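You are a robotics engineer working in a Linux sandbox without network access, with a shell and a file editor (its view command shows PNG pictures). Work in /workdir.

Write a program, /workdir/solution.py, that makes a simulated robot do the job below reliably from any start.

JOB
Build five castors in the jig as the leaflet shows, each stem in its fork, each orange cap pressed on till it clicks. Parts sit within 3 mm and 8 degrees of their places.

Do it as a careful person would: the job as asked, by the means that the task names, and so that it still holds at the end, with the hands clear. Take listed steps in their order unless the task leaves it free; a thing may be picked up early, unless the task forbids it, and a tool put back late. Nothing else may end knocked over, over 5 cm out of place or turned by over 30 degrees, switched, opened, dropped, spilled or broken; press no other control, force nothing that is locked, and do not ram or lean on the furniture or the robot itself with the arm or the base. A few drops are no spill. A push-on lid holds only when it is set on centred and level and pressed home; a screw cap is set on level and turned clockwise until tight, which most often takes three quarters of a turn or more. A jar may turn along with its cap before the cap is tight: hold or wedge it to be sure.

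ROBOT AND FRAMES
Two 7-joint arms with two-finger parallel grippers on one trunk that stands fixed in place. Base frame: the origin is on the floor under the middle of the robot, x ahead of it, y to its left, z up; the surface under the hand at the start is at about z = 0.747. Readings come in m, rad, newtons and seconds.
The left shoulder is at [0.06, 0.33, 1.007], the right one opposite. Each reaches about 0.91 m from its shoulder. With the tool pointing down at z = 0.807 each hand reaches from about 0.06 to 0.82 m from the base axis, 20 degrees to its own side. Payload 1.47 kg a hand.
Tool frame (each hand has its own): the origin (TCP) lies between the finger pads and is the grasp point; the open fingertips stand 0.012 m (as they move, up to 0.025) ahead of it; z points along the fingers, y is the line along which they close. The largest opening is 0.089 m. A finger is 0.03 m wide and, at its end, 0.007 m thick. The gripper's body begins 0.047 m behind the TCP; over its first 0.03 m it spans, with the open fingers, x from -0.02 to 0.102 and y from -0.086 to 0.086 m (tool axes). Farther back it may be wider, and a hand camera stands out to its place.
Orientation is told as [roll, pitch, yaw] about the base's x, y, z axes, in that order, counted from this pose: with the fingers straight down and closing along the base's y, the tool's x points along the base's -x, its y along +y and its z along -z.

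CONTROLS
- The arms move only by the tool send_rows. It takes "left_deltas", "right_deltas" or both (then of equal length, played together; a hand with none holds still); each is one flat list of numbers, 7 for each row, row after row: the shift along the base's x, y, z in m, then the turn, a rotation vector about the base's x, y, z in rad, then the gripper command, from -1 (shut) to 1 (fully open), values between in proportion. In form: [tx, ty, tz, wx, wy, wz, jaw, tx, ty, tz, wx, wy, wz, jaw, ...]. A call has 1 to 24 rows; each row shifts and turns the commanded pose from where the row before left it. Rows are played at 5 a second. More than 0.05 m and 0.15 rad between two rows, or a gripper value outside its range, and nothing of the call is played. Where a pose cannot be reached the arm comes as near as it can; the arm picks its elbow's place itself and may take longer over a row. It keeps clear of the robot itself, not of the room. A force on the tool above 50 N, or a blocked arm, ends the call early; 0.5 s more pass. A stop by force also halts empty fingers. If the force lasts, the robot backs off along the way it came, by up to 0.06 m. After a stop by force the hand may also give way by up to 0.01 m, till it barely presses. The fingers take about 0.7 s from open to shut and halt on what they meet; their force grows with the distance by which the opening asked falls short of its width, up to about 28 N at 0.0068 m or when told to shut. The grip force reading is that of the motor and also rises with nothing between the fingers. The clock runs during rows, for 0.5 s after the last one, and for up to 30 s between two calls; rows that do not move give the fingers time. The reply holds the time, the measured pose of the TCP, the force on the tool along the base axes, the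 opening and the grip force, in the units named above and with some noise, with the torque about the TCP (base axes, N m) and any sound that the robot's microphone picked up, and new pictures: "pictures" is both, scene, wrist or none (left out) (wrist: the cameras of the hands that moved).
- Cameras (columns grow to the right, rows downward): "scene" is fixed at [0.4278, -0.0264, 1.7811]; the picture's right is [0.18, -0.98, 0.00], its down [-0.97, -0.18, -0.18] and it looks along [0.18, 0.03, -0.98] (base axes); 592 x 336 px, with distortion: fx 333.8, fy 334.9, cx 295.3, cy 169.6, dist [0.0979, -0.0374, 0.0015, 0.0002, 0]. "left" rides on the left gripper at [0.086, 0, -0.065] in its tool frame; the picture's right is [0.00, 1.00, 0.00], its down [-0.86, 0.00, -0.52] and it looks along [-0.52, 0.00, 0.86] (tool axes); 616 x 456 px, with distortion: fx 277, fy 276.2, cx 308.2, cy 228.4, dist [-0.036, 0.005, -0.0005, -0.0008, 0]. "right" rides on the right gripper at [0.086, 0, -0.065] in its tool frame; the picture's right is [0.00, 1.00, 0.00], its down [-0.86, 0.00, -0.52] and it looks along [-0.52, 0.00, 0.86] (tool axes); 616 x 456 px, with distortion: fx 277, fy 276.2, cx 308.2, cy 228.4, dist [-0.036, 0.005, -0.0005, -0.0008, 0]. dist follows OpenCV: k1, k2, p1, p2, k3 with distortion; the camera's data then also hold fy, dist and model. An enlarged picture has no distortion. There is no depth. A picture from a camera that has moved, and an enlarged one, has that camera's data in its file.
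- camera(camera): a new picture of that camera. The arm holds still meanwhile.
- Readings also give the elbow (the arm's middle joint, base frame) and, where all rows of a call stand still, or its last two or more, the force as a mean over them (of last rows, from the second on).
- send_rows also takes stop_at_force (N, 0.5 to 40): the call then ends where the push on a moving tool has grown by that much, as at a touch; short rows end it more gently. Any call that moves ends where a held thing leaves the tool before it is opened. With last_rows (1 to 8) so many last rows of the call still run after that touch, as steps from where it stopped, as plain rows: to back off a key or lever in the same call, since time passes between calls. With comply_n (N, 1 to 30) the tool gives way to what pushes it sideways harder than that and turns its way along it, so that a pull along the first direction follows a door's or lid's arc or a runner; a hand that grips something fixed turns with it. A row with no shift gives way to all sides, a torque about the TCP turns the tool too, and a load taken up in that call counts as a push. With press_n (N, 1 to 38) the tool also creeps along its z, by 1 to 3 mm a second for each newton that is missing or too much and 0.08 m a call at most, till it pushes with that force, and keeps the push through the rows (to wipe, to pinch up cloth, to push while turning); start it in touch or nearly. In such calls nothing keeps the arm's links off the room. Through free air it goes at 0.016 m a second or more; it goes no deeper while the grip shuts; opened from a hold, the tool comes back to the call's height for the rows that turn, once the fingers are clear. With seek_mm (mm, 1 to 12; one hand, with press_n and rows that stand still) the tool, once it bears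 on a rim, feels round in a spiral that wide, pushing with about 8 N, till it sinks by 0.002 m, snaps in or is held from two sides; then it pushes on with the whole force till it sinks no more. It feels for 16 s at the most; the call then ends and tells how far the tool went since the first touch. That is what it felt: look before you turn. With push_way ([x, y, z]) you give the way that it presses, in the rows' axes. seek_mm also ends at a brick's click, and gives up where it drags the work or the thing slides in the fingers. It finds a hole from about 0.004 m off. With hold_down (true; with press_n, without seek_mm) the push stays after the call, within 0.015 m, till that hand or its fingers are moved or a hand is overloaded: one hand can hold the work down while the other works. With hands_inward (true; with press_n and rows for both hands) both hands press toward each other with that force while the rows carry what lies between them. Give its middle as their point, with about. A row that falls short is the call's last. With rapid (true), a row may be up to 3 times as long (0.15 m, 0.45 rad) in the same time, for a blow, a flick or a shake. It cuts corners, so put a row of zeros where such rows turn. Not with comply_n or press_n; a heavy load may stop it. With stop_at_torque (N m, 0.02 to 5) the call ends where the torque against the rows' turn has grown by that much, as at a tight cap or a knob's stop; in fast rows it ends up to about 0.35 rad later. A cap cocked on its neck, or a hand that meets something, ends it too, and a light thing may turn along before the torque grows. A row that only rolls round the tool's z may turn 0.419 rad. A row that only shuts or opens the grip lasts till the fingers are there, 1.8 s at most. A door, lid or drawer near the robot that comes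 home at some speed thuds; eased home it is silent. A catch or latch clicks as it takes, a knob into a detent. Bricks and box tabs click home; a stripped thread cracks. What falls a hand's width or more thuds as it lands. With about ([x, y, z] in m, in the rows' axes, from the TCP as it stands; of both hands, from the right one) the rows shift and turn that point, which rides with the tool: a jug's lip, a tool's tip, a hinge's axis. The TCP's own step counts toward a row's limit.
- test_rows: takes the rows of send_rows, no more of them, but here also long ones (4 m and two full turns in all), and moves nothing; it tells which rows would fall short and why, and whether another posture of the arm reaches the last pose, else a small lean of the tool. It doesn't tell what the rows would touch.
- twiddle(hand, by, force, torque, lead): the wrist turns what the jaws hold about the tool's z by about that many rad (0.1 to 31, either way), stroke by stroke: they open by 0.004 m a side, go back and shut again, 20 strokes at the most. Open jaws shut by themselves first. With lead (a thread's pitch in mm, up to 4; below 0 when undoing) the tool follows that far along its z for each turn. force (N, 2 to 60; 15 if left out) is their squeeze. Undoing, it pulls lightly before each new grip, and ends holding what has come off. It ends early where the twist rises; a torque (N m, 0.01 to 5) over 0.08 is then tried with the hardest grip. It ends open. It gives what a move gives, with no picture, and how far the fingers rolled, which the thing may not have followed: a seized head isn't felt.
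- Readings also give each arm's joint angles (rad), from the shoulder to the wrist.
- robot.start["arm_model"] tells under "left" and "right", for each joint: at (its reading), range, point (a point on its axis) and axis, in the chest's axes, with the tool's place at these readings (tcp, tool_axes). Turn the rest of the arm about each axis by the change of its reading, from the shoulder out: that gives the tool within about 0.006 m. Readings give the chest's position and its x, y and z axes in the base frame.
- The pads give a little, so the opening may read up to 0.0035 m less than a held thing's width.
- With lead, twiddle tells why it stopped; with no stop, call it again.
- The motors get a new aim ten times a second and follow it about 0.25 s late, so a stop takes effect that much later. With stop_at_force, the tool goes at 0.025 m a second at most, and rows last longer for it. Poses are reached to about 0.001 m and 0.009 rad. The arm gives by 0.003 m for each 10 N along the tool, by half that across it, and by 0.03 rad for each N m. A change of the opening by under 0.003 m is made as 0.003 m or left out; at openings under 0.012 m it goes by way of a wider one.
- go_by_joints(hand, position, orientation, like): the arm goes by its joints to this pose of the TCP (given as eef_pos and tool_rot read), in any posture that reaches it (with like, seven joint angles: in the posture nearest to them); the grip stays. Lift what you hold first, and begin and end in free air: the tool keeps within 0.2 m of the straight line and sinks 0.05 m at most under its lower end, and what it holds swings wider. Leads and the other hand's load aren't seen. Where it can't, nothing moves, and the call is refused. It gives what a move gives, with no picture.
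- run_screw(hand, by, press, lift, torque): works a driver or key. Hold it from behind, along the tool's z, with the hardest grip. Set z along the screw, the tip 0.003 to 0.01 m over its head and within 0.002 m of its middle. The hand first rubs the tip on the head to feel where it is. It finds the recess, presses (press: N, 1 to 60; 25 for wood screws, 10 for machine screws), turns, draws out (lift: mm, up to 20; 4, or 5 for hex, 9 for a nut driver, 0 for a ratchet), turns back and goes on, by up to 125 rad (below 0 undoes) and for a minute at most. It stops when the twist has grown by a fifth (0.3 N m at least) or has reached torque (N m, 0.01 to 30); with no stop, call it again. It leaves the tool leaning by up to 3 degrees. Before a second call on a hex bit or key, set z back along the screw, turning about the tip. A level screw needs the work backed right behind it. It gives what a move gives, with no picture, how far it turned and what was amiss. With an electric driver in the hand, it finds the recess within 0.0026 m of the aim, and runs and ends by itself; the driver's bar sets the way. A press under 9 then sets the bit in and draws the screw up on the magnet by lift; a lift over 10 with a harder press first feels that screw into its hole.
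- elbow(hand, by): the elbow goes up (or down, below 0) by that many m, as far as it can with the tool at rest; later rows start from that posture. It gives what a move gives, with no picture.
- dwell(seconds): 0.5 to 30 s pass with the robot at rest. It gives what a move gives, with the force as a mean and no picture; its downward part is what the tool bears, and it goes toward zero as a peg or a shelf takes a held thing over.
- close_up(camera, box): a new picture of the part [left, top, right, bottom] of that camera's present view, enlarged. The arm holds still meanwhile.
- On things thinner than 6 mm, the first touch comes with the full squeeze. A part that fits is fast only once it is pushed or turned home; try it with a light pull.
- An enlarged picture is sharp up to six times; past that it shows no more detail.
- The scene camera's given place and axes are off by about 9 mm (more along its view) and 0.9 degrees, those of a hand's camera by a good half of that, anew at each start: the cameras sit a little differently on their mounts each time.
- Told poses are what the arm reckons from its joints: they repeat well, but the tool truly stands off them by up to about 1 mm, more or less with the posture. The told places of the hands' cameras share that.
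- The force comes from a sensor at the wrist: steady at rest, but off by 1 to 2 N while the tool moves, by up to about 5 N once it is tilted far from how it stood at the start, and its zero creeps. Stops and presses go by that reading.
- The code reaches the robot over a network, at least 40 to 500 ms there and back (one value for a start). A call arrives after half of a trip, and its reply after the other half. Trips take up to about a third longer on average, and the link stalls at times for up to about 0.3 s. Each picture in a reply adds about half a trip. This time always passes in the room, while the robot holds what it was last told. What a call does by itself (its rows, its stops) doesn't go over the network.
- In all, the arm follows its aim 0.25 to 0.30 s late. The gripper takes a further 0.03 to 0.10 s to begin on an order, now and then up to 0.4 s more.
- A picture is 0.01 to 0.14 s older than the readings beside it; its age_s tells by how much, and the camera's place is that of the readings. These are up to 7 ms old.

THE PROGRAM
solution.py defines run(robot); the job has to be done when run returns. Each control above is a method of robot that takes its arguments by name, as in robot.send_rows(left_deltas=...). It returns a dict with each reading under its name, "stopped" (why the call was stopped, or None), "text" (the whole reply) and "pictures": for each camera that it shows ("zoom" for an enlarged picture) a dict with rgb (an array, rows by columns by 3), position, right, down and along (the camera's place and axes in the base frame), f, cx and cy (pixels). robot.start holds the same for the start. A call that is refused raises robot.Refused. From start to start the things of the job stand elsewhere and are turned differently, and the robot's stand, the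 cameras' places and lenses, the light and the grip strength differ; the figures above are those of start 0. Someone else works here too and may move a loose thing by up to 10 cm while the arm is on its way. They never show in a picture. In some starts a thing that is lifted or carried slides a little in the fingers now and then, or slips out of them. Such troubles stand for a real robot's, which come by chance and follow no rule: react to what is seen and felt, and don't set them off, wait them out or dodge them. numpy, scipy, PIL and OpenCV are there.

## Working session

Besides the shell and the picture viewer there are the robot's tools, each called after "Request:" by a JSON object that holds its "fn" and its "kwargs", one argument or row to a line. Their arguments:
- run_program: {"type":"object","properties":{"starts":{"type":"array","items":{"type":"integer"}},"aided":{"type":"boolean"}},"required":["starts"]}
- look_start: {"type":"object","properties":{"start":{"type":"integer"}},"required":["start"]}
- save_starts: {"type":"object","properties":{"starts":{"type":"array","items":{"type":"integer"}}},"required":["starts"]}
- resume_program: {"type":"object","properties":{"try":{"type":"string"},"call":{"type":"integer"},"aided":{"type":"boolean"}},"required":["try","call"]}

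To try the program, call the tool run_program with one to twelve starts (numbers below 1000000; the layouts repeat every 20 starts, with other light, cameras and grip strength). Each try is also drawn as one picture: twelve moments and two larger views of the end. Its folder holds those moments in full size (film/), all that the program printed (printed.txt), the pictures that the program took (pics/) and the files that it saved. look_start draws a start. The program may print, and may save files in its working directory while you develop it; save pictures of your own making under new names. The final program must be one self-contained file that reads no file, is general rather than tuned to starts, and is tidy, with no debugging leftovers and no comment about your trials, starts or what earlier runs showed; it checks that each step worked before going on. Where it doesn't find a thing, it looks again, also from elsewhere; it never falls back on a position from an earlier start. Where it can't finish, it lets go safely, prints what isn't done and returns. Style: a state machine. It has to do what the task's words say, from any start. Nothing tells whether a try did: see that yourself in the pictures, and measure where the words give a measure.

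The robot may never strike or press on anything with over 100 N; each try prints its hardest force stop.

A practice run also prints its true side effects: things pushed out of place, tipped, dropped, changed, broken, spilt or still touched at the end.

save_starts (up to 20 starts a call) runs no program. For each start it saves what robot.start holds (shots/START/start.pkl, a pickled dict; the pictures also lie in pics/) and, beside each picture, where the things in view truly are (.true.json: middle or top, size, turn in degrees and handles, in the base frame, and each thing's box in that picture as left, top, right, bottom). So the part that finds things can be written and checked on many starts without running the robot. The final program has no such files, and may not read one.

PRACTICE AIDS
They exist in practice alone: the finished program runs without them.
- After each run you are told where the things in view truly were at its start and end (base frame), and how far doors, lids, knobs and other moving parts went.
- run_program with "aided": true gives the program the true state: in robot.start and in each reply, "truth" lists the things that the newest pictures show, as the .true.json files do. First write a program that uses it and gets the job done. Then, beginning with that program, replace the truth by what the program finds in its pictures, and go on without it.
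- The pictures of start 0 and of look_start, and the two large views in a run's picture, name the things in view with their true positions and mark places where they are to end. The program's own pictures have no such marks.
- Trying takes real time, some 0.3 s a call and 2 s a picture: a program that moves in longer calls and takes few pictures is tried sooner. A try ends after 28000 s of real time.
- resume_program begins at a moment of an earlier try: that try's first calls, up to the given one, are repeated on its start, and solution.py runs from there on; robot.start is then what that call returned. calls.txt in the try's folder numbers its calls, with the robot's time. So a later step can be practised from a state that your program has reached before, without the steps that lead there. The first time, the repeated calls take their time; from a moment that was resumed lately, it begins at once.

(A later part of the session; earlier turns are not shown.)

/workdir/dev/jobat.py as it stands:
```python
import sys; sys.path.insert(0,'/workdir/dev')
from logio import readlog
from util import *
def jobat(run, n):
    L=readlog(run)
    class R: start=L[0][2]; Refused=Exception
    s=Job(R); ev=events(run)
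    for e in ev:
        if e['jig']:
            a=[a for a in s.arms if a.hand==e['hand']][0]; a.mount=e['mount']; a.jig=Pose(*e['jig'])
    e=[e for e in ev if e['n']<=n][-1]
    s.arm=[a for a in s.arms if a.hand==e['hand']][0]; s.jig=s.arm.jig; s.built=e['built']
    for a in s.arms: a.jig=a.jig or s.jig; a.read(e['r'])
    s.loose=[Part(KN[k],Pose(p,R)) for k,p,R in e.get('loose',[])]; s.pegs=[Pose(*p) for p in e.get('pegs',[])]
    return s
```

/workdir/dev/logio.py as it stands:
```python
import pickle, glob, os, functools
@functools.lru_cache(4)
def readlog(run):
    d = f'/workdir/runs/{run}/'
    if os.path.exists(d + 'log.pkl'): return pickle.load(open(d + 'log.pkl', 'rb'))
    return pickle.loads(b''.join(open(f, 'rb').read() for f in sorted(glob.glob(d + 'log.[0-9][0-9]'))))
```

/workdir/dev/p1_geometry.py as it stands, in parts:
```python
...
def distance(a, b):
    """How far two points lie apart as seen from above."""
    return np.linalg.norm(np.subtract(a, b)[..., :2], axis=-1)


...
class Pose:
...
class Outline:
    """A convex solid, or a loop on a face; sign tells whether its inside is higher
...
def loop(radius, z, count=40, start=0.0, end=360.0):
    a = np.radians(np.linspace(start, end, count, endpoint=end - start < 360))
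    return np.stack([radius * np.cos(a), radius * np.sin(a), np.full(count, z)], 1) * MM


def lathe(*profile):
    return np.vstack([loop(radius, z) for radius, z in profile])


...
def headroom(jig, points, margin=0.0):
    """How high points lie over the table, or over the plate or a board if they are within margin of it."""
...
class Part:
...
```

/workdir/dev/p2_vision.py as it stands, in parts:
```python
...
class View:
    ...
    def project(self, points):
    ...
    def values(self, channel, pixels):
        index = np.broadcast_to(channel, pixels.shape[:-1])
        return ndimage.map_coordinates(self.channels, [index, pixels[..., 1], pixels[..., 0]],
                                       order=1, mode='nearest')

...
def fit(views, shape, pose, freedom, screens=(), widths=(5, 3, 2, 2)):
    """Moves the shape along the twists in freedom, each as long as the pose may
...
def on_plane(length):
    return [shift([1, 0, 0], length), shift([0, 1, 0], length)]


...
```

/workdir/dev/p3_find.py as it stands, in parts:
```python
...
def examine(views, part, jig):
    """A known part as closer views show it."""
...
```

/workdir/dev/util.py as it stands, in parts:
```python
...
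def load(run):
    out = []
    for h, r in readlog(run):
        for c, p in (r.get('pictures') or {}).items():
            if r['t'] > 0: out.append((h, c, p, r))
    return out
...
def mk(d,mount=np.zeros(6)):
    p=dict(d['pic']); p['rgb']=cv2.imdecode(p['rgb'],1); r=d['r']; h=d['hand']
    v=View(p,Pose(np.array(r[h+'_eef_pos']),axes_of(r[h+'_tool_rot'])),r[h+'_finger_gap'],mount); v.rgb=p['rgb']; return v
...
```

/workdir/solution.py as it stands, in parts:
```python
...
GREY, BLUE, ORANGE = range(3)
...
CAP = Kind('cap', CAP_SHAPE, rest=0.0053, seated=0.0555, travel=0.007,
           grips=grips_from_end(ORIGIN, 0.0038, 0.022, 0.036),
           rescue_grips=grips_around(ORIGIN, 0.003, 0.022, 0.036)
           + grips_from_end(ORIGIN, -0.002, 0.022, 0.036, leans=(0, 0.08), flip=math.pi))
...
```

```bash
cd /workdir; cat dev/p5_plan.py; sed -n 1,260p dev/p6_job.py
```

```text
# ---------------------------------------------------------------------------
# Choosing grips
# ---------------------------------------------------------------------------

MOST_SLOPE = 0.7    # of the tool
FALLS_RIGHT = 1.85  # the largest slant of a grip from which a part can be laid down right


def clearance(points, gap):
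    """The least distance between the gripper and points in the tool's frame."""
    low, high = gripper_boxes(gap).transpose(1, 0, 2)
    outside = np.maximum(np.maximum(low - points[:, None], points[:, None] - high), 0)
    return np.linalg.norm(outside, axis=-1).min(initial=1.0)


def effort(arm, tool, gap, obstacles):
    """How awkward a pose is for the arm; infinite if it is out of reach or too tight."""
    if slope(tool) > MOST_SLOPE or not (arm.reaches(tool) and arm.reaches(tool.raised(0.08))):
        return math.inf
    if headroom(arm.jig, tool(gripper_points(gap)), 0.002).min() < 0:
        return math.inf
    near = obstacles[distance(obstacles, tool.stepped(z=-0.05).p) < 0.13]
    room = clearance(tool.inverse()(np.vstack([near, near - 0.012 * UP])), gap)
    if room < 0.0005:
        return math.inf
    return slope(tool) + 0.1 * abs(arm.roll(tool) - 0.5) + 100 * max(0.008 - room, 0)


def best_placing(arm, goal, held, gap, obstacles):
    """The easiest pose of the tool that brings a held part to its goal, with its effort."""
    tools = [goal.pose @ Pose.level(ORIGIN, yaw) @ held.inverse() for yaw in (ALL_YAWS if goal.kind.round else [0])]
    return min(((effort(arm, tool, gap, obstacles), tool) for tool in tools), key=lambda pair: pair[0])


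def best_grip(arm, part, grips, obstacles, sequel):
    """The grip that takes the least effort, the sequel's included."""
    picks = [(effort(arm, part.pose @ grip.tool, grip.opening, obstacles), grip) for grip in grips]
    least, best = math.inf, None
    for cost, grip in sorted(picks, key=lambda pair: pair[0]):
        if cost < least:
            cost += sequel(grip)
            if cost < least:
                least, best = cost, grip
    return best


def taking_over(kind, held, gap):
    """The grip with which the other hand can best take a held part by its proper end, if there is one."""
    giver = held.inverse()(gripper_points(gap))
    for back in (0, 0.0032):
        grips = [Grip(grip.tool.stepped(z=-back), grip.width, grip.opening) for grip in kind.grips if grip.slant < 0.01]
        rooms = [min(clearance(grip.tool.inverse()(giver), grip.opening),
                     clearance((held @ grip.tool)(gripper_points(grip.opening)), gap)) for grip in grips]
        if max(rooms) > (0.0005 if kind is CAP else 0.004):
            return grips[np.argmax(rooms)]
    return None


def meeting(giver, held, grip, point):
    """The part's pose at which two hands that hold it both point as far down as they can."""
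    ways = [held.inverse().R[:, 2], grip.tool.R[:, 2]]
    half = angle_between(*ways) / 2
    inward = np.array([0, -giver.side * math.sin(half), 0])
    wanted = [inward - UP * math.cos(half), -inward - UP * math.cos(half)]
    square = np.cross(*ways) if half < 1.55 else grip.tool.R[:, 1]
    axes = Rotation.align_vectors([*wanted, [giver.side, 0, 0]], [*ways, square / np.linalg.norm(square)])[0]
    return Pose(point, axes.as_matrix())


def righting(kind, held, gap):
    """Axes of the tool that hold a part upright enough to fall right, or else flat on its back."""
    axle = TOOL_DOWN @ held.R[:, 2]
    plumb = UP if angle_between(axle, UP) < FALLS_RIGHT else -UP
    pivot = np.cross(axle, plumb)
    for angle in np.linspace(min(angle_between(axle, plumb), MOST_SLOPE - 0.01), 0, 6):
        tool = Pose(ORIGIN, turn(angle * pivot / (np.linalg.norm(pivot) + 1e-9)) @ TOOL_DOWN)
        if Part(kind, tool @ held).points[:, 2].min() < tool(gripper_points(gap))[:, 2].min() + 0.005:
            break
    return tool.R


def rescue_effort(kind, grip):
    """How hard it is to get a part upright that is held in this grip."""
    held = grip.tool.inverse()
    if grip.slant > FALLS_RIGHT and taking_over(kind, held, grip.width):
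        return 2.0
    return 3 * Pose(ORIGIN, righting(kind, held, grip.width) @ held.R).tilt


# ---------------------------------------------------------------------------
# The job
# ---------------------------------------------------------------------------

CALIBRATION_VIEWS = ((0.7, 0, 0.26), (0.7, 0.4, 0.21), (0.9, 0, 0.17), (2.1, 0.35, 0.22), (2.1, -0.3, 0.22),
                     (3.5, 0, 0.2))
# Places in the jig's frame; those that come in pairs are given for the left.
BOARD_HALVES = np.array([(0.02, 0.22, 0), (0.2, 0.22, 0)])
SEARCH_SPOTS = [np.array([x, y, 0]) for x in (-0.16, 0.02, 0.2) for y in (-0.22, 0, 0.22)]
FREE_SPOTS = [np.array([-0.17, y, 0]) for y in (0.04, -0.04, -0.12, 0.12)]
MEETING_POINT = np.array([-0.13, 0.02, 0.17])
MEETING_ROLLS = (0, 0.5, -0.5, 1.0, -1.0)
STATION = np.array([0.31, 0.35])

SAFE_HEIGHT = 0.073
TOUCH = 5
MOST_SETBACKS = 25


class State(Enum):
    PREPARE = auto()
    CALIBRATE = auto()
    CHOOSE = auto()
    SEARCH = auto()
    INSPECT = auto()
    APPROACH = auto()
    GRIP = auto()
    HAND_OVER = auto()
    PUT_DOWN = auto()
    CARRY = auto()
    INSERT = auto()
    RELEASE = auto()
    PRESS = auto()
    FINISH = auto()
    DONE = auto()


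class Job:
    """The state machine: each state is a method that returns the next state."""

    def __init__(self, robot):
        self.robot = robot
        self.arms = [Arm(robot, 'right'), Arm(robot, 'left')]
        self.jig = None
        self.built = [0] * len(RINGS)  # how many parts each castor has
        self.loose = []                # the parts that are known to lie about
        self.pegs = []                 # the poses of the holders on which the bodies come
        self.snags = []                # points at which the fingers met something unforeseen
        self.unsearched = []           # places to look over when a part is missing
        self.suspects = []             # spots to look at closely then
        self.cleared = []              # spots where that showed nothing
        self.silent = []               # castors whose cap was pressed without a click
        self.setbacks = 0
        self.part = self.seat = self.hold = None  # the part in work, its castor and the grip on it
        self.held = None               # its pose in the tool's frame
        self.first_sight = None        # the same, as the camera showed it when it was taken
        self.attempts = 0
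        self.place = None

    def run(self):
        state = State.PREPARE
        while state is not State.DONE:
            state = getattr(self, state.name.lower())()

    # What is known

    @property
    def wanted(self):
        return LEAFLET[min(self.built)]

    @property
    def open_seats(self):
        return [seat for seat, count in enumerate(self.built) if count == min(self.built)]

    @property
    def level(self):
        return self.arm.jig.p[2] + BOARDS

    def seated(self, seat, kind):
        return Part(kind, self.arm.jig @ Pose.level(RINGS[seat] + UP * kind.seated))

    def stack(self, seat):
        return [self.seated(seat, kind) for kind in LEAFLET[:self.built[seat]]]

    def parts(self):
        return self.loose + [part for seat in range(len(RINGS)) for part in self.stack(seat)]

    def figures(self):
        """The shapes and poses of all that is known to stand on the table."""
        forks = [(FORK_SHAPE, self.arm.jig @ Pose.level(ring)) for ring in RINGS]
        return [part.figure for part in self.parts()] + forks + [(PEG_SHAPE, peg) for peg in self.pegs]

    def obstacles(self, part):
        rings = [self.arm.jig(RING_SHAPE[0].points + ring) for ring in RINGS]
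        things = [pose(points_of(shape)) for shape, pose in self.figures()
                  if (shape, pose) != part.figure]
        return np.vstack(rings + things + self.snags)

    def note(self, part):
        self.loose = [old for old in self.loose if np.linalg.norm(old.pose.p - part.pose.p) > 0.018] + [part]

    def note_snag(self, tool):
        gap = self.hold.opening
        self.snags += [tool([0, side * (gap / 2 + 0.004), fingertip(gap) - 0.002]) for side in (-1, 1)]

    def forget(self, part):
        self.loose = [other for other in self.loose if other is not part]

    def on_jig(self, point):
        return distance(self.jig(RINGS), point).min() < 0.07

    def seat_of(self, part):
        """The castor in which a part sits as it should, if any."""
        for seat in self.open_seats:
            goal = self.seated(seat, part.kind).pose
            turned = 0 if part.kind.round else abs(wrap(part.pose.yaw - goal.yaw))
            height, tilt = (0.005, 0.6) if part.kind is CAP else (0.003, 0.07)
            if (distance(part.pose.p, goal.p) < 0.003 and abs(part.pose.p[2] - goal.p[2]) < height
                    and part.pose.tilt < tilt and turned < 0.07):
                return seat
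        return None

    def plan_search(self, point):
        places = [point] + sorted((self.jig(spot) for spot in SEARCH_SPOTS), key=lambda spot: distance(spot, point))
        self.unsearched = [(place, way, least) for way, least in ((0.24, 0.11), (0.19, 0.06)) for place in places]
        self.suspects, self.cleared = [], []

    def setback(self, what, point, look_closely=False):
        """Gives up the part in work for now; it is to be found anew about the point."""
        print(f'{self.part.kind.name}: {what}')
        self.setbacks += 1
        self.forget(self.part)
        self.held = None
        self.plan_search(point)
        if look_closely:
            self.suspects.append(point)
        return State.CHOOSE

    def lost(self):
        self.arm.set_fingers(self.hold.opening)
        return self.setback('it slipped out of the fingers', self.arm.tool.p)

    def completed(self):
        kind = self.wanted
        self.built[self.seat] += 1
        if min(self.built) > LEAFLET.index(kind):
            fellows = [part.pose.p for part in self.loose if LEAFLET.index(part.kind) == min(self.built)]
            self.plan_search(np.mean(fellows or [self.jig.p], 0))
        return State.CHOOSE

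    # Moving about

    def lowest(self, tool):
        """The height of the lowest point of the gripper and of what it holds."""
        points = gripper_points(0.02 if self.held is None else self.hold.width, 2)
        if self.held is not None:
            points = np.vstack([points, Part(self.part.kind, self.held).points])
        return tool(points)[:, 2].min()

    def above(self, tool):
        """The pose over this one in which the gripper, and what it holds, clears all parts."""
        safe = max([self.jig.p[2] + SAFE_HEIGHT] + [part.points[:, 2].max() + 0.012 for part in self.loose])
        return tool.raised(max(safe - self.lowest(tool), 0))

    def travel(self, target):
        """Goes to the pose over the target; from a bad posture, by way of the resting pose."""
        arm = self.arm

        def go():
            return arm.move(*arm.sweep(self.above(arm.tool), self.above(target)), settle=2)

        if not arm.wrist_flipped:
            arrived = go()
            if arm.stopped or (arrived and not arm.wrist_flipped):
                return arrived
        arm.move(self.above(arm.tool).raised(0.07))
        arm.take_posture(arm.resting_pose())
        return go()

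    def use(self, arm):
        if arm is not self.arm:
            self.travel(self.arm.resting_pose())
            self.arm = arm

    def look_at(self, point, way, count):
        """Pictures of a point, taken by the hand on its side."""
        side = point[1] - self.jig.p[1]
        if abs(side) > 0.1:
            self.use(self.arms[int(side > 0)])
        self.arm.opening = FULL_OPENING
        views = []
        for tool in self.arm.viewpoints(np.r_[point[:2], self.jig.p[2]], way, count):
            self.travel(tool)
            views.append(self.arm.look())
        return views

    def survey(self, point, way):
        view, = self.look_at(point, way, 1)
        for part in find_parts(view, point, 0.14, self.level):
            fellows = [other.pose.p for other in self.parts() if other.kind is part.kind]
            expected = len(fellows) < len(RINGS) or distance(fellows, part.pose.p).min() < 0.018
            if expected and distance(self.arm.jig(RINGS), part.pose.p).min() > 0.04:
                self.note(part)
        return view

    # The states

    def prepare(self):
        for arm in self.arms:
            arm.take_posture(arm.resting_pose())
        middle = np.array([0.55, 0, 0.75])
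        self.jig = find_jig(View(self.robot.camera(camera='scene')['pictures']['scene']), middle, 0.3, [0.75])
        for aside in (0, -0.2, 0.2):
            if self.jig is None:
                point = middle + [0, aside, 0]
                self.arm.take_posture(self.arm.viewpoint(point, 0.7, 0, 0.35))
                self.jig = find_jig(self.arm.look(), point, 0.2, [0.75])
        return State.CALIBRATE if self.jig else State.FINISH

    def calibrate(self):
        """Finds out how a hand's camera sits, and where the jig stands for that arm."""
        arm = next(arm for arm in self.arms if arm.jig is None)
        self.use(arm)
        views = []
        for roll, lean, way in CALIBRATION_VIEWS:
            self.travel(arm.viewpoint(self.jig.p, roll + 0.3 * self.setbacks, lean, way))
            views.append(arm.look())
            if len(views) == 1:
                heights = self.jig.p[2] + np.arange(-0.03, 0.031, 0.01)
                self.jig = find_jig(views[0], self.jig.p, 0.06, heights) or self.jig
        mount, jig, share = calibrate(views, self.jig)
        if share < 0.5:
            self.setbacks += 1
            return State.CALIBRATE if self.setbacks < 4 else State.FINISH
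        arm.mount, arm.jig, self.jig = mount, jig, jig
        for half in jig(BOARD_HALVES * [1, arm.side, 1]):
            self.survey(half, 0.23)
        self.pegs = [part.pose for part in self.loose if part.kind is BODY]
        self.plan_search(jig.p)
        return State.CHOOSE if all(arm.jig for arm in self.arms) else State.CALIBRATE

    def choose(self):
        if min(self.built) == len(LEAFLET) or self.setbacks > MOST_SETBACKS:
            return State.FINISH
        parts = [part for part in self.loose if part.kind is self.wanted]
        search = State.INSPECT if self.suspects else State.SEARCH if self.unsearched else State.FINISH
        if len(parts) < len(self.open_seats) and search is not State.FINISH:
            return search
        parts.sort(key=lambda part: (not self.on_jig(part.pose.p), part.pose.p[0]))
        if any(self.plan(part) for part in parts):
            return State.APPROACH
        if self.snags:
            self.snags = []
            return State.CHOOSE
        return search

    def plan(self, part):
```

```bash
cd /workdir; sed -n 260,520p dev/p6_job.py; cat dev/trace.py dev/e9.py
```

```text
    def plan(self, part):
        """Settles on an arm, a castor and a grip for the part, if there are any."""
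        obstacles = self.obstacles(part)
        arms = sorted(self.arms, key=lambda arm: distance(arm.shoulder, part.pose.p))
        for rescue in (False, True):
            for arm in arms:
                seats = sorted(self.open_seats, key=lambda seat: arm.side * self.jig(RINGS[seat])[1])
                for seat in seats[:1 if rescue else None]:
                    goal = self.seated(seat, part.kind)

                    def sequel(grip):
                        if rescue:
                            return rescue_effort(part.kind, grip)
                        return best_placing(arm, goal, grip.tool.inverse(), grip.opening, obstacles)[0]

                    grip = best_grip(arm, part, part.kind.grips + part.kind.rescue_grips * rescue, obstacles, sequel)
                    if grip:
                        self.part, self.seat, self.hold = part, seat, grip
                        self.use(arm)
                        return True
        return False

    def search(self):
        point, way, least = self.unsearched.pop(0)
        view = self.survey(point, way)
        spots = blobs(view, self.wanted, point, 0.16, self.level, self.figures() * (self.wanted is not CAP), least)
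        spots = [spot for spot in spots if np.all(np.abs(self.jig.inverse()(spot)[:2]) < STATION)]
        spots += [ring for ring in self.jig(RINGS[self.open_seats]) if distance(ring, point) < 0.05]
        known = [part.pose.p for part in self.loose if part.kind is self.wanted]
        known += [self.jig(ring) for seat, ring in enumerate(RINGS) if self.wanted is CAP and seat not in self.open_seats]
        self.suspects = [spot for spot in spots if all(distance(spot, other) > 0.02 for other in known + self.cleared)]
        return State.CHOOSE

    def inspect(self):
        """Looks at a spot from four sides for the missing part, however it may lie."""
        kind, spot = self.wanted, self.suspects.pop(0)
        self.cleared.append(spot)
        views, arm = self.look_at(spot, 0.2, 4), self.arm
        taken = np.reshape([part.pose.p for part in self.parts()], (-1, 3))
        found = locate(views, kind, spot, arm.jig, taken)
        found += [settle(views, kind, self.seated(seat, kind).pose, arm.jig)
                  for seat in self.open_seats if distance(self.jig(RINGS[seat]), spot) < 0.05]
        found = [part for part in found
                 if part.support > LIKELY and np.all(np.linalg.norm(taken - part.pose.p, axis=1) > 0.009)]
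        if found:
            self.part = max(found, key=lambda part: part.support)
            self.seat = self.seat_of(self.part)
            if self.seat is not None:
                return State.PRESS if kind is CAP else self.completed()
            self.note(self.part)
        return State.CHOOSE

    def approach(self):
        """Hovers over the part and takes its exact pose from two pictures."""
        arm, part = self.arm, self.part
        arm.opening = self.hold.opening
        hover = self.above(part.pose @ self.hold.tool)
        aside = max((hover.stepped(y=way) for way in (-0.05, 0.05)),
                    key=lambda tool: (arm.reaches(tool), -distance(tool.p, arm.tool.p)))
        views = []
        for tool in (aside, hover):
            arrived = self.travel(tool)
            views.append(arm.look())
        if not arrived:
            self.note_snag(part.pose @ self.hold.tool)
            return self.setback('the hand did not get there', part.pose.p)
        seen = examine(views, part, arm.jig)
        if seen.support < LIKELY:
            return self.setback('it is not where it was', part.pose.p, look_closely=seen.support > 0.4)
        part.pose = seen.pose
        if effort(arm, part.pose @ self.hold.tool, self.hold.opening, self.obstacles(part)) < math.inf:
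            return State.GRIP
        self.setbacks += 1
        return State.GRIP if self.plan(part) and self.arm is arm else State.CHOOSE

    def grip(self):
        arm, part = self.arm, self.part
        pick = part.pose @ self.hold.tool
        near = pick.stepped(z=-0.02)
        arm.opening = self.hold.opening
        if not arm.is_at(self.above(pick)):
            self.travel(near)
        arm.move(self.above(near), near, pick, step=0.005, stop_at_force=TOUCH)
        if np.linalg.norm(arm.tool.p - pick.p) > (0.0025 if part.kind is CAP else 0.004):
            self.note_snag(arm.tool)
            return self.setback('something is in the way', part.pose.p, look_closely=True)
        if not arm.shut_on(self.hold):
            arm.set_fingers(self.hold.opening)
            return self.setback('it is not between the fingers', part.pose.p, look_closely=True)
        self.forget(part)
        self.snags = []
        self.note_hold(part.pose)
        arm.move(arm.tool.raised(0.02), step=0.01)
        return State.CARRY if self.hold in part.kind.grips else State.HAND_OVER

    def note_hold(self, pose):
        """Notes how the fingers have taken the part, which lay at the pose before they shut."""
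        kind, view = self.part.kind, self.arm.look_between_fingers()
        ways = [shift(pose.R[:, 0], 0.002), shift(pose.R[:, 1], 0.002)] + swivel(kind, pose, 0.1)
        self.held = view.tool.inverse() @ fit([view], kind.shape, pose, ways, widths=(10, 6, 4, 3)).pose
        self.first_sight = track(view, kind, self.held)
        self.attempts = 0

    def hand_over(self):
        """Turns a part the right way up by passing it to the other hand."""
        giver, kind = self.arm, self.part.kind
        taker = self.arms[giver is self.arms[0]]
        grip = self.hold.slant > FALLS_RIGHT and taking_over(kind, self.held, self.hold.width)
        if not grip:
            return State.PUT_DOWN
        point = self.jig(MEETING_POINT)
        self.travel(giver.waiting_pose(point))
        taker.set_fingers(grip.opening)
        poses = [meeting(giver, self.held, grip, point).moved(spin([0, 1, 0], roll)) for roll in MEETING_ROLLS]
        pose = None
        if any(giver.holds(self.hold) and giver.face_other_hand(pose @ self.held.inverse())
               and taker.face_other_hand((pose @ grip.tool).stepped(x=-0.05, z=-0.06)) for pose in poses):
            pose = self.take(taker, grip)
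        if not (giver.holds(self.hold) or pose):
            taker.take_posture(taker.resting_pose())
            return self.lost()
        leaver, keeper = (giver, taker) if pose else (taker, giver)
        leaver.set_fingers(self.hold.opening if pose else grip.opening)
        leaver.move(leaver.tool.stepped(z=-0.08), step=0.02)
        leaver.take_posture(leaver.resting_pose())
        if pose:
            self.arm, self.hold = taker, grip
            self.note_hold(pose)
        keeper.take_posture(keeper.resting_pose())
        return State.CARRY if pose else State.PUT_DOWN

    def take(self, taker, grip):
        """Grips the part that the other hand holds out, and gives its pose if that worked."""
        kind, pose = self.part.kind, self.arm.tool @ self.held
        views = [taker.look()]
        taker.move((pose @ grip.tool).stepped(z=-0.04), step=0.02, settle=2)
        views.append(taker.look())
        seen = fit(views, kind.shape, pose, any_way(kind, pose, 0.002, 0.002 if kind is CAP else 0.05))
        pose = seen.pose if seen.support > 0.5 else pose
        taker.move((pose @ grip.tool).stepped(z=-0.03), step=0.01, settle=1)
        taker.move(pose @ grip.tool, step=0.003, stop_at_force=3)
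        for _ in range(3):
            if taker.shut_on(grip):
                return pose
            if taker.gap < grip.width:
                break
            taker.set_fingers(grip.opening)
            taker.move(taker.tool.stepped(z=-0.0012), settle=1)
        return None

    def put_down(self):
        """Lays the part on the free table, as upright as the hand can hold it, to take it anew."""
        arm, opening, obstacles = self.arm, self.hold.opening + 0.01, self.obstacles(self.part)
        spot = max((self.jig(spot * [1, -arm.side, 1]) for spot in FREE_SPOTS),
                   key=lambda spot: min(distance(obstacles, spot).min(), 0.09))
        axes = righting(self.part.kind, self.held, self.hold.width)
        tools = [Pose.level(spot, yaw) @ Pose(-axes @ self.held.p, axes) for yaw in ALL_YAWS]
        tool = min((tool.raised(self.level - self.lowest(tool)) for tool in tools),
                   key=lambda tool: effort(arm, tool, opening, obstacles) - 3 * min(arm.stretch(tool), 0.58))
        if arm.holds(self.hold) and (self.travel(tool) or not arm.stopped):
            arm.move(arm.tool.raised(self.level - 0.02 - self.lowest(arm.tool)), step=0.005, stop_at_force=3)
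        if not arm.holds(self.hold):
            return self.lost()
        arm.move(arm.tool.raised(0.002))
        arm.set_fingers(opening)
        spot = (arm.tool @ self.held).p
        arm.move(arm.tool.stepped(z=-0.04), step=0.01)
        return self.setback('laid down, to be taken anew', spot, look_closely=True)

    def carry(self):
        """Brings the part over its castor, and sees how it sits in the fingers and where the ring is."""
        arm, kind = self.arm, self.part.kind
        goal = self.seated(self.seat, kind)
        cost, tool = best_placing(arm, goal, self.held, self.hold.opening, self.obstacles(self.part))
        arrived = arm.holds(self.hold) and cost < math.inf and self.attempts < 2 and self.travel(tool)
        if not arm.holds(self.hold):
            return self.lost()
        if not arrived:
            return State.PUT_DOWN
        self.attempts += 1
        view, before = arm.look_between_fingers(), self.first_sight
        now = track(view, kind, before.pose)
        if now.support < 0.8 * before.support:
            anew = track(view, kind, before.pose, search=True)
            now = anew if anew.support > now.support + 0.08 else now
        corners = [view.project(view.tool(part.points)) for part in (before, now)]
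        if np.linalg.norm(corners[0] - corners[1], axis=1).mean() > 3:
            self.held, self.first_sight = now.pose @ before.pose.inverse() @ self.held, now
        carried = arm.tool @ self.held
        screens = [(kind.shape, carried)] + [part.figure for part in self.stack(self.seat)]
        ring = fit([arm.look()], RING_SHAPE, goal.pose.raised(-kind.seated), on_plane(0.0005), screens).pose
        self.place = Pose.level(ring.p + UP * kind.seated, carried.yaw if kind.round else ring.yaw) @ self.held.inverse()
        return State.INSERT

    def insert(self):
        """Lowers the part till it bears, and feels for the way on if that comes too early."""
        arm, kind, place = self.arm, self.part.kind, self.place
        entry = place.raised(kind.travel + 0.004)
        over = place.raised(max(arm.tool.p[2], entry.p[2]) - place.p[2])
        arm.clicked = False
        if arm.move(over, entry, step=0.005, settle=1, stop_at_force=TOUCH):
            arm.move(entry, place.raised(-0.006), step=0.0025, stop_at_force=TOUCH)
        for slack, feeling in ((0.002, {'comply_n': 1}), (0.003, {'comply_n': 1}), (0.0035, {'seek_mm': 2})):
            stuck = slack < arm.tool.p[2] - place.p[2] < kind.travel + 0.003
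            if stuck and arm.holds(self.hold) and not (kind is CAP and arm.clicked):
                arm.send([STILL] * 3, press_n=7, push_way=[0, 0, -1], **feeling)
        if not arm.holds(self.hold):
            return self.lost()
        if -0.005 < arm.tool.p[2] - place.p[2] < 0.004:
            return State.RELEASE
        arm.move(self.above(arm.tool), step=0.01)
        return State.CARRY

    def release(self):
        arm, kind = self.arm, self.part.kind
        arm.set_fingers(self.hold.opening)
        self.held = None
        self.travel(arm.tool)
        if kind is CAP and arm.clicked:
            return self.completed()
        view, goal = arm.look(), self.seated(self.seat, kind).pose
        if fit([view], kind.shape, refit([view], kind, goal, 0.002).pose, in_space(0.001)).support < 0.5:
            return self.setback('it does not seem to sit right', goal.p, look_closely=True)
        return State.PRESS if kind is CAP else self.completed()

    def press(self):
        """Presses the cap home with the shut fingertips, harder each time, till it clicks."""
        arm = self.arm
        goal = self.seated(self.seat, CAP).pose
        top = Pose(goal.p + UP * (0.005 + fingertip(0)), tool_axes(arm.bearing(goal.p) + arm.roll(arm.tool), 0))
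        arm.clicked = False
        self.travel(top)
        arm.set_fingers(0)
        arm.move(top.raised(0.005), step=0.005, stop_at_force=TOUCH)
        for force in (20, 30, 40):
            arm.move(top.raised(-0.022), step=0.0015, stop_at_force=force)
            if arm.clicked:
                return self.completed()
        if self.seat in self.silent:
            print(f'Not done: the cap of castor {self.seat + 1} is on, but has not clicked')
            return self.completed()
        self.silent.append(self.seat)
        return self.setback('it has not clicked', goal.p, look_closely=True)

    def finish(self):
        if self.jig:
            self.travel(self.arm.resting_pose())
        for seat, count in enumerate(self.built):
            if count < len(LEAFLET):
                print(f'Not done: castor {seat + 1} lacks its', ', '.join(kind.name for kind in LEAFLET[count:]))
        return State.DONE


def run(robot):
    Job(robot).run()
_T = {'z': []}
def _keep(name):
    f = globals()[name]
    def g(*a, **k):
        _T[name] = f(*a, **k); return _T[name]
    globals()[name] = g
for _n in ('examine', 'locate', 'fit', 'track'): _keep(_n)
_send = Arm.send
def _tsend(arm, rows, **o):
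    out = _send(arm, rows, **o); _T['z'].append((o, arm.tool.p[2])); return out
Arm.send = _tsend
def _wrapstate(name):
    f = getattr(Job, name)
    def g(s):
        _T['z'] = []; _T['held'] = s.held; _T['part'] = s.part; _T['built'] = list(s.built)
        out = f(s); n = len(PROXY.log) - 1
        try:
            PROXY.log[-1][2].setdefault('notes', []).append((name, out.name, dict(kind=s.part and s.part.kind.name, seat=s.seat, hand=s.arm.hand, built=list(s.built),
                pose=s.part and (s.part.pose.p, s.part.pose.R), held=s.held and (s.held.p, s.held.R), mount=s.arm.mount, jig=s.arm.jig and (s.arm.jig.p, s.arm.jig.R),
                loose=[(p.kind.name, p.pose.p, p.pose.R) for p in s.loose], pegs=[(p.p, p.R) for p in s.pegs], cleared=list(s.cleared),
                wanted=min(s.built) < 4 and s.wanted.name, hold=s.hold and (s.hold.tool.p, s.hold.tool.R, s.hold.width, s.hold.opening))))
            _say(s, name, out, n)
        except Exception as e: print('trace', name, repr(e))
        return out
    setattr(Job, name, g)
_line = []
def _odd():
    for e in PROXY.log[::-1]:
        if e[2].get('truth'): return ' '.join('%s%s t%d' % (t['name'][:7], np.round(np.array(t['centre']) * 1e3).astype(int), t['tilt']) for t in e[2]['truth'] if t['tilt'] > 3)
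def _pp(p): return '%s%s t%d s%.2f' % (p.kind.name[0], np.round(p.pose.p * 1e3).astype(int), np.degrees(p.pose.tilt), p.support)
def _count(s): return ''.join(str(sum(p.kind is k for p in s.loose)) for k in LEAFLET)
def _say(s, name, out, n):
    if name == 'calibrate' and out is State.CHOOSE:
        print('jig', *[(a.hand[0], np.round(a.jig.p * 1e3, 1).tolist()) for a in s.arms], _count(s))
    if name == 'search': print('  search #%d' % n, _count(s), *[np.round(p[:2] * 1e3).astype(int) for p in s.suspects])
    if name == 'inspect': print('  inspect #%d' % n, np.round(s.cleared[-1][:2] * 1e3).astype(int), _pp(max(_T['locate'], key=lambda p: p.support)), '|', _odd(), s.built if s.built != _T['built'] else '')
    if name == 'approach':
        _line[:] = ['#%d %s%s%d' % (n, s.arm.hand[0].upper(), s.part.kind.name[0], s.seat)] + ['l%.2f' % s.hold.slant] * (s.hold.slant > 0.01) + ['w%d' % (s.hold.width * 1e3)] * (s.hold not in s.part.kind.grips) + ['s%.2f' % _T['examine'].support]
        if s.part.pose.tilt > 0.01 or abs(s.part.pose.p[2] - s.level - s.part.kind.rest) > 1e-4: _line.append('t%d z%.1f' % (np.degrees(s.part.pose.tilt), 1e3 * (s.part.pose.p[2] - s.level - s.part.kind.rest)))
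        if out is not State.GRIP: print('  ', *_line, out.name)
    if name == 'grip' and out is State.CHOOSE: print('  ', *_line, 'grip failed #%d' % n)
    if name == 'hand_over': print('  ', *_line, 'hand over #%d' % n, out.name)
    if name == 'carry' and out is State.INSERT and s.held is not _T['held']:
        _line.append('sl%.2f %s' % (s.first_sight.support, np.round(_T['held'].twist_to(s.held) * 1e3).astype(int)))
    if name == 'insert':
        zs = [(o, z) for o, z in _T['z'] if o]; k = max(i for i, (o, z) in enumerate(zs) if 'stop_at_force' in o)
        _line.append('sh' + '>'.join('%.1f' % ((z - s.place.p[2]) * 1e3) for o, z in zs[k:]))
        if out is not State.RELEASE: print('  ', *_line, out.name, '#%d' % n)
    if name == 'press': print(*_line, 'F%d %s' % (_T['z'][-1][0].get('stop_at_force', 0), s.arm.clicked))
    if name == 'release':
        _line.append('click' if s.part.kind is CAP and s.arm.clicked else 'v%.2f' % _T['fit'].support)
        if out is not State.PRESS: print(*_line)
for _s in State:
    if hasattr(Job, _s.name.lower()): _wrapstate(_s.name.lower())
def sabotage(s, target, rnd, tilt=0.35):
    arm = s.arm
    share = rnd.uniform(0.1, 1)
    there = Pose(arm.tool.p + share * (target - arm.tool.p) * [1, 1, 0], turn(heading(rnd.uniform(0, 6.28)) * rnd.uniform(0, tilt)) @ arm.tool.R)
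    there = s.above(arm.drawn_in(there)); arm.move(s.above(arm.tool), there)
    arm.opening = s.hold.opening + 0.012; step = (target - arm.tool.p) * [1, 1, 0]; step *= 0.015 / (np.linalg.norm(step) + 1e-6)
    arm.send([np.r_[step, 0, 0, 0]] * 2 + [STILL] * 2); arm.set_fingers(0)
    print('DROP', s.part.kind.name, '#%d' % (len(PROXY.log) - 1), np.round(arm.tool.p * 1e3).astype(int))
def seeded(robot): return np.random.default_rng(int(np.asarray(robot.start['pictures']['scene']['rgb']).sum()) % 100000)
def until(s, state, stop):
    while state is not State.DONE and not stop(state):
        state = getattr(s, state.name.lower())()
    return state
def run(robot):
    s = Job(robot); rnd = seeded(robot)
    until(s, State.PREPARE, lambda st: st is State.CHOOSE)
    E = {}
    Job.wanted = property(lambda s: E['kind']); Job.open_seats = property(lambda s: list(range(E['n'])))
    Job.seat_of = lambda s, part: None
    plan_search = Job.plan_search
    def short(s, point): plan_search(s, point); s.unsearched = s.unsearched[:4]
    Job.plan_search = short
    for kind in KINDS:
        E['kind'] = kind; print('====', kind.name)
        for drop in range(DROPS + 1):
            s.setbacks = 0
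            if drop == 0 or state is not State.CARRY:
                mine = sorted([p for p in s.loose if p.kind is kind and p.pose.tilt < 0.01 and not s.on_jig(p.pose.p)], key=lambda p: p.pose.p[0])
                E['n'] = sum(p.kind is kind for p in s.loose)
                if drop == DROPS or not mine or not s.plan(mine[0]): break
                state = until(s, State.APPROACH, lambda st: st in (State.CARRY, State.CHOOSE))
                if state is not State.CARRY: continue
            if drop == DROPS:
                FREE_SPOTS[:] = FREE_SPOTS[1:] + FREE_SPOTS[:1]
                s.put_down(); s.suspects = []; s.note(Part(kind, Pose.level(s.unsearched[0][0]))); break
            others = list(s.loose)
            goal = s.jig(RINGS[rnd.integers(5)]) if rnd.random() < 0.6 else s.jig([rnd.uniform(-0.1, 0.2), s.arm.side * 0.2, 0])
            sabotage(s, goal, rnd); state = s.carry()
            while state is State.CHOOSE and s.setbacks < 5:
                new = [p for p in s.loose if p.kind is kind and all(np.linalg.norm(p.pose.p - o.pose.p) > 0.012 for o in others)]
                if not new:
                    if not s.suspects and not s.unsearched: break
                    s.inspect() if s.suspects else s.search(); continue
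                if not s.plan(new[0]): print('  no plan', _pp(new[0])); break
                state = until(s, State.APPROACH, lambda st: st in (State.CARRY, State.CHOOSE))
            print('  =>', 'RECOVERED' if state is State.CARRY else 'FAILED', *_line, 't%d' % PROXY.log[-1][2].get('t', 0))
    s.finish()
```

```bash
cd /workdir/dev; cat t30.py; echo ------; cat t26.py; echo -----; cat mkset.py; ls -la /tmp/*.pkl; cat harness.py
```

```text
from jobat import *
S=[x for x in pickle.load(open(sys.argv[1],'rb')) if x['state']=='inspect']
NK={v:KN[k] for k,v in TN.items()}
def cases():
    seen=set()
    for x in S:
        spot=x['e']['cleared'][-1]; tr=x['ds'][0]['truth']
        t=min(tr,key=lambda t:distance(t['centre'],spot)) if tr else None
        if not t or distance(t['centre'],spot)>0.035 or t['tilt']<4: continue
        key=(x['run'],tuple(np.round(np.array(t['centre'])*200)))
        if key in seen: continue
        seen.add(key); yield x,t,NK[t['name']],spot
if __name__=='__main__':
  for k,(x,t,kind,spot) in enumerate(cases()):
    if k%2!=int(sys.argv[2]): continue
    if len(sys.argv)>3 and kind.name[0] not in sys.argv[3]: continue
    e=x['e']; V=[mk(d,e['mount']) for d in x['ds']]; jig=Pose(*e['jig'])
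    V=[v for i,v in enumerate(V) if all(np.linalg.norm(v.camera.p-o.camera.p)>0.01 for o in V[:i])]
    taken=np.reshape([p for n,p,R in x['before']['loose'] if distance(p,spot)>0.015],(-1,3))
    t0=time.time(); f=locate(V,kind,spot,jig,taken); f.sort(key=lambda p:-p.support)
    b=f[0]; ok=abs(np.degrees(b.pose.tilt)-t['tilt'])<6 and b.support>0.55
    print(x['run'][-2:],x['n'],kind.name[0],len(V),'true t%d'%t['tilt'],'->',' '.join('t%d s%.2f h%.1f'%(np.degrees(p.pose.tilt),p.support,headroom(jig,p.points,-0.002).min()*1e3) for p in f[:1]),'x%d'%sum(p.support>b.support-0.04 for p in f),'' if ok else 'MISS','%.0fs'%(time.time()-t0),flush=True)
------
from jobat import *
from PIL import Image
S=[x for x in pickle.load(open('/tmp/set18.pkl','rb')) if x['e']['wanted']=='cap' and x['state']!='search']
def setch(v,c):
    rgb=cv2.GaussianBlur(v.rgb.astype(np.float32),(0,0),0.6)+6; r,g,b=cv2.split(rgb); v.channels[2]=(r-g)/(r+g+c)*(350+c)/275
SIL=Outline(lathe((11, -5.3), (11, 2.5), (8.85, 4.8)), ORANGE, 1)
TOP=Outline(loop(8.85,4.8),GREY,1,UP); BORE=Outline(loop(4.2,-5.3),GREY,-1,-UP)
variants={'now':(200,[SIL]),'c20':(20,[SIL]),'c200+':(200,[SIL,TOP,BORE]),'c20+':(20,[SIL,TOP,BORE])}
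print(list(variants))
for x in S:
    V=[mk(d,x['e']['mount']) for d in x['ds']]; pose=Pose(*x['e']['pose']); level=x['e']['jig'][0][2]-0.004
    line=''
    for k,(c,shape) in variants.items():
        for v in V: setch(v,c)
        f=fit(V,shape,pose,any_way(CAP,pose,0.004,0.1)); f=fit(V,shape,f.pose,any_way(CAP,f.pose,0.004,0.1))
        line+=' | t%3d z%5.1f s%.2f'%(np.degrees(f.pose.tilt),(f.pose.p[2]-level-0.0053)*1e3,f.support)
    print(x['run'][-2:],'%3d'%x['n'],x['state'][0],line)
-----
"""collects the views of all approach / inspect events: python3 mkset.py out run..."""
from jobat import *
out=[]
for run in sys.argv[2:]:
    D=load2(run); ev=events(run)
    for i,e in enumerate(ev):
        if e['state'] in ('approach','inspect','search'):
            ds=[d for d in D if ev[i-1]['n']<d['n']<=e['n'] and not d['zoom']]
            for d in ds: d['r']={k:v for k,v in d['r'].items() if k not in('pictures','notes','truth')}
            out.append(dict(run=run,n=e['n'],state=e['state'],ds=ds,e={k:v for k,v in e.items() if k not in('d','r')},before={k:v for k,v in ev[i-1].items() if k not in('d','r')}))
pickle.dump(out,open(sys.argv[1],'wb')); print(len(out))
-rw-r--r-- 1 agent agent       278 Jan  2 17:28 /tmp/p33.pkl
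-rw-r--r-- 1 agent agent 252633531 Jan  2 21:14 /tmp/set18.pkl


# ---- development harness (not part of the solution) ----
import pickle as _pickle, time as _time
np.set_printoptions(precision=4, suppress=True, linewidth=200)
class _Proxy:
    def __init__(s, robot):
        s._r, s.start, s.Refused, s.log = robot, robot.start, robot.Refused, []
        s.log.append(('start', {}, robot.start))
    def __getattr__(s, name):
        def call(**kw):
            try:
                r = getattr(s._r, name)(**kw)
            except s.Refused as e:
                s.log.append((name, kw, {'refused': str(e)})); print('   REFUSED', name, str(e)[:200]); raise
            keep = dict(r); keep['pictures'] = {c: {k: (cv2.imencode('.png', np.asarray(v))[1] if k == 'rgb' else v) for k, v in p.items()} for c, p in (r.get('pictures') or {}).items()}
            s.log.append((name, kw, keep))
            ex = [l for l in r['text'].split('\n') if not l.startswith(('left_', 'right_', 'chest', 't:')) and 'allow' not in l and 'as much as was asked' not in l and 'stops so far' not in l]
            ex = [l for l in ex if l != 'heard: snap']
            if ex and name not in ('camera', 'close_up'): print('   #%d t%s %s' % (len(s.log) - 1, r.get('t'), ' | '.join(ex)[:170]))
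            return r
        return call
_run = run
def run(robot):
    global PROXY
    PROXY = _Proxy(robot)
    import contextlib, traceback
    with open('out.txt', 'w', buffering=1) as f, contextlib.redirect_stdout(f):
        try:
            _run(PROXY)
        except Exception:
            print(traceback.format_exc()); raise
        finally:
            blob = _pickle.dumps(PROXY.log)
            for k in range(0, len(blob), 30_000_000): open('log.%02d' % (k // 30_000_000), 'wb').write(blob[k:k + 30_000_000])
```

```bash
cd /workdir/dev; export OMP_NUM_THREADS=1; (python3 t30.py /tmp/set18.pkl 0 c > /tmp/o0.txt 2>&1 &) ; python3 t30.py /tmp/set18.pkl 1 c > /tmp/o1.txt 2>&1; sleep 15; cat /tmp/o0.txt /tmp/o1.txt
cat > t35.py <<'EOF'
from jobat import *
S=[x for x in pickle.load(open('/tmp/set18.pkl','rb')) if x['e']['wanted']=='cap' and x['state']!='search']
for x in S:
    e=x['e']; V=[mk(d,e['mount']) for d in x['ds']]; jig=Pose(*e['jig'])
    if x['state']!='approach': continue
    pose=Pose(*e['pose']); tr=x['ds'][0]['truth']
    p=examine(V,Part(CAP,pose),jig)
    votes=[]
    for view in V:
        facing = p.pose.R[:, 2] @ (view.camera.p - p.pose.p)
        middle, rim = (view.values(GREY, view.project(p.pose(loop(r, math.copysign(5, facing))))) for r in (1.5, 7))
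        votes.append('%.2f/%.2f'%(facing/np.linalg.norm(view.camera.p - p.pose.p),math.log(rim.mean() / middle.mean())))
    t=min(tr,key=lambda t:distance(t['centre'],pose.p)) if tr else None
    print(x['run'][-2:],x['n'],'was t%d'%np.degrees(pose.tilt),'now t%d h%.1f s%.2f'%(np.degrees(p.pose.tilt),headroom(jig,p.points,-0.002).min()*1e3,p.support),*votes, 'true t%d'%t['tilt'] if t and distance(t['centre'],pose.p)<0.02 else '')
EOF
python3 t35.py
```

```text
39 60 c 4 true t90 -> t90 s0.81 h0.4 x8  2s
42 116 c 4 true t180 -> t179 s1.00 h-0.0 x8  4s
42 60 c 4 true t180 -> t179 s0.99 h0.0 x8  4s
42 153 c 4 true t180 -> t180 s1.00 h-0.0 x8  3s
43 75 c 4 true t124 -> t125 s1.00 h-3.9 x5  2s
38 41 was t20 now t0 h-0.0 s0.75 0.86/-0.01 0.89/0.01 true t0
38 45 was t0 now t0 h-0.0 s0.74 0.87/0.00 0.89/0.00 
38 69 was t22 now t0 h0.0 s0.83 0.80/-0.02 0.83/0.01 
38 73 was t25 now t0 h0.0 s0.62 0.91/0.01 0.90/-0.05 
38 77 was t25 now t0 h0.0 s0.62 0.90/-0.03 0.88/-0.08 
38 101 was t39 now t0 h0.0 s0.82 0.80/-0.01 0.84/0.00 
38 106 was t22 now t0 h0.0 s0.71 0.92/0.01 0.94/-0.01 
38 110 was t27 now t0 h0.0 s0.72 0.91/-0.00 0.89/0.01 
38 114 was t40 now t0 h0.0 s0.74 0.80/0.01 0.84/-0.01 
39 41 was t0 now t0 h-0.0 s0.72 0.85/0.01 0.88/0.00 true t0
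39 65 was t0 now t0 h-0.0 s0.75 0.86/0.01 0.88/-0.00 
39 87 was t21 now t0 h-0.0 s0.64 0.86/0.00 0.90/0.01 
39 91 was t20 now t0 h-0.0 s0.63 0.86/0.01 0.88/0.00 
39 114 was t29 now t0 h-0.0 s0.64 0.81/0.01 0.85/0.00 
39 118 was t31 now t0 h-3.9 s0.80 0.79/0.02 0.84/0.02 
39 123 was t22 now t0 h-0.0 s0.67 0.88/-0.00 0.91/0.00 
39 132 was t17 now t0 h-0.0 s0.79 0.86/0.02 0.89/0.00 
40 41 was t22 now t0 h-0.0 s0.71 0.84/0.01 0.88/0.01 true t0
40 45 was t17 now t0 h-0.0 s0.69 0.84/0.01 0.87/0.00 
40 49 was t19 now t0 h-0.0 s0.63 0.85/0.00 0.88/0.01 
41 41 was t0 now t0 h-0.0 s0.69 0.84/0.00 0.88/0.00 true t0
41 55 was t21 now t0 h-0.0 s0.69 0.84/-0.02 0.88/0.01 
42 41 was t0 now t0 h-0.0 s0.76 0.86/0.00 0.89/0.01 true t0
42 65 was t179 now t179 h0.0 s1.00 -0.82/1.04 -0.86/1.06 true t180
42 84 was t179 now t179 h0.0 s1.00 -0.85/1.17 -0.88/1.03 true t180
42 122 was t179 now t180 h-0.0 s1.00 -0.87/0.97 -0.89/0.93 true t180
42 159 was t180 now t180 h-0.0 s1.00 -0.87/1.07 -0.89/0.84 true t180
42 185 was t24 now t0 h-0.0 s0.71 0.86/-0.00 0.89/0.00 
42 189 was t21 now t0 h-0.0 s0.77 0.85/-0.02 0.89/-0.07 
43 41 was t0 now t0 h-0.0 s0.80 0.84/0.00 0.87/0.00 true t0
43 55 was t23 now t53 h-2.7 s0.90 0.08/0.04 0.17/-0.01 true t124
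43 59 was t54 now t54 h-2.3 s0.93 0.27/-0.14 0.28/-0.09 true t124
43 63 was t55 now t55 h-1.1 s1.00 0.49/0.03 0.50/-0.28 true t124
43 80 was t125 now t54 h-1.8 s1.00 0.19/-0.12 0.20/-0.06 true t124
43 85 was t0 now t0 h-0.0 s0.80 0.84/0.01 0.87/0.00 
43 99 was t0 now t180 h-0.0 s1.00 -0.86/0.80 -0.89/0.87 
43 106 was t0 now t180 h-0.0 s1.00 -0.86/0.86 -0.88/0.91 
43 113 was t0 now t180 h-0.0 s1.00 -0.86/0.84 -0.88/0.91 
43 120 was t0 now t180 h-0.0 s1.00 -0.86/0.85 -0.88/0.92 
43 125 was t0 now t0 h-0.0 s0.75 0.84/0.01 0.87/0.01 
```

```bash
cd /workdir/dev; export OMP_NUM_THREADS=1; cat > t36.py <<'EOF'
from jobat import *
S=[x for x in pickle.load(open('/tmp/set18.pkl','rb')) if x['e']['wanted']=='cap' and x['state']=='approach']
def setch(v,c):
    rgb=cv2.GaussianBlur(v.rgb.astype(np.float32),(0,0),0.6)+6; r,g,b=cv2.split(rgb); v.channels[2]=(r-g)/(r+g+c)*(350+c)/275
R=[]
for x in S:
    e=x['e']; V=[mk(d,e['mount']) for d in x['ds']]; jig=Pose(*e['jig'])
    p=examine(V,Part(CAP,Pose(*e['pose'])),jig)
    if p.pose.tilt>0.1: continue
    row=[]
    for c in (200,60,0):
        for v in V: setch(v,c)
        for foot in (-5.3,-3.5,-2):
            shape=[Outline(lathe((11, foot), (11, 2.5), (8.85, 4.8)), ORANGE, 1)]
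            f=fit(V,shape,p.pose,on_plane(0.003)); row.append((f.support,distance(f.pose.p,p.pose.p)*1e3))
    R.append(row)
R=np.array(R); print(R[...,0].min(0).round(2)); print(R[...,0].mean(0).round(2)); print(R[...,1].mean(0).round(2))
EOF
python3 t36.py; grep -h -o " [LR]c[0-9].*" ../runs/014*/out.txt | head -30
```

```text
[0.62 0.67 0.8  0.62 0.72 0.86 0.64 0.75 0.74]
[0.72 0.86 0.97 0.78 0.94 0.97 0.81 0.96 0.95]
[0.   0.19 0.22 0.22 0.2  0.21 0.29 0.2  0.21]
 Rc2 l0.08 s0.89 sh5.7>2.4 v0.64 F30 True
 Rc4 s0.93 sh1.5 v0.71 F30 True
 Rc1 s0.94 sh5.4>2.6 v0.62 F30 True
 Rc3 l0.08 s0.90 sh6.1>2.6 v0.64 F30 True
 Rc0 l0.28 s0.92 sl3.1 0.75/0.79 [ 0  0 -1  0 -2  0] sh6.2>3.7>4.7 CARRY #380
 Rc0 l0.28 s0.92 sl3.1 0.75/0.79 [ 0  0 -1  0 -2  0] sh6.2>3.7>4.7 sl4.3 0.79/0.89 [  0   0   1   0 135   0] sh5.3>1.4 v0.73 F20 True
 Rc2 s0.81 sh5.3>0.1 v0.49
 Lc0 l3.14 s0.70 t180 z54.5 F40 False
 Lc0 l3.14 s0.73 t179 z54.2 F40 False
 Lc0 l3.14 s0.73 t179 z54.2 F40 False
 Lc0 l3.14 s0.73 t179 z54.2 F40 False
 Lc0 l3.14 s0.73 t179 z54.2 F40 False
 Rc2 s0.91 sh11.0 CARRY #581
 Rc2 s0.91 sh11.0 sl3.8 0.92/0.54 [-3  0  2  0 84  0] sh9.7>8.5>7.4 CARRY #589
 Lc0 l0.22 s0.98 t20 z-8.4 sl7.5 0.72/0.63 [   4    0   -3    0 -206    0] sh7.6>5.0>3.4 v0.66 F20 True
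 Rc2 s0.96 t0 z-2.2 sl8.1 0.86/0.67 [ -5   0   3   0 250   0] sh8.4>8.3>10.9 CARRY #641
 Rc2 s0.96 t0 z-2.2 sl8.1 0.86/0.67 [ -5   0   3   0 250   0] sh8.4>8.3>10.9 sh8.4>10.2 CARRY #648
 Lc3 s0.95 t15 z-7.8 CHOOSE
 Lc3 s0.97 t17 z-8.8 CHOOSE
 Lc3 l0.08 s0.98 t19 z-8.6 CHOOSE
 Lc3 l0.16 s0.98 t17 z-9.0 sl9.3 0.84/0.87 [   3    0   -1    0 -252    0] sh1.9 v0.79 F30 True
 Rc2 s0.85 sl6.8 0.80/0.65 [ -8   0   7   0 162   0] sh5.5>7.0>7.0 CARRY #729
 Rc2 s0.85 sl6.8 0.80/0.65 [ -8   0   7   0 162   0] sh5.5>7.0>7.0 sh5.6>6.3>7.0 CARRY #737
 Lc1 l3.14 s1.00 t158 z-10.3 CHOOSE
 Lc1 s0.94 t15 z-8.7 CHOOSE
 Lc1 l0.08 s0.97 t21 z-6.4 CHOOSE
 Lc1 s0.88 t0 z-9.6 sh5.3>1.5 v0.83 F30 True
 Rc2 l0.08 s0.93 sh11.0 CARRY #815
 Rc2 l0.08 s0.93 sh11.0 sh11.1 CARRY #821
 Lc4 s0.97 t18 z-7.6 CHOOSE
```

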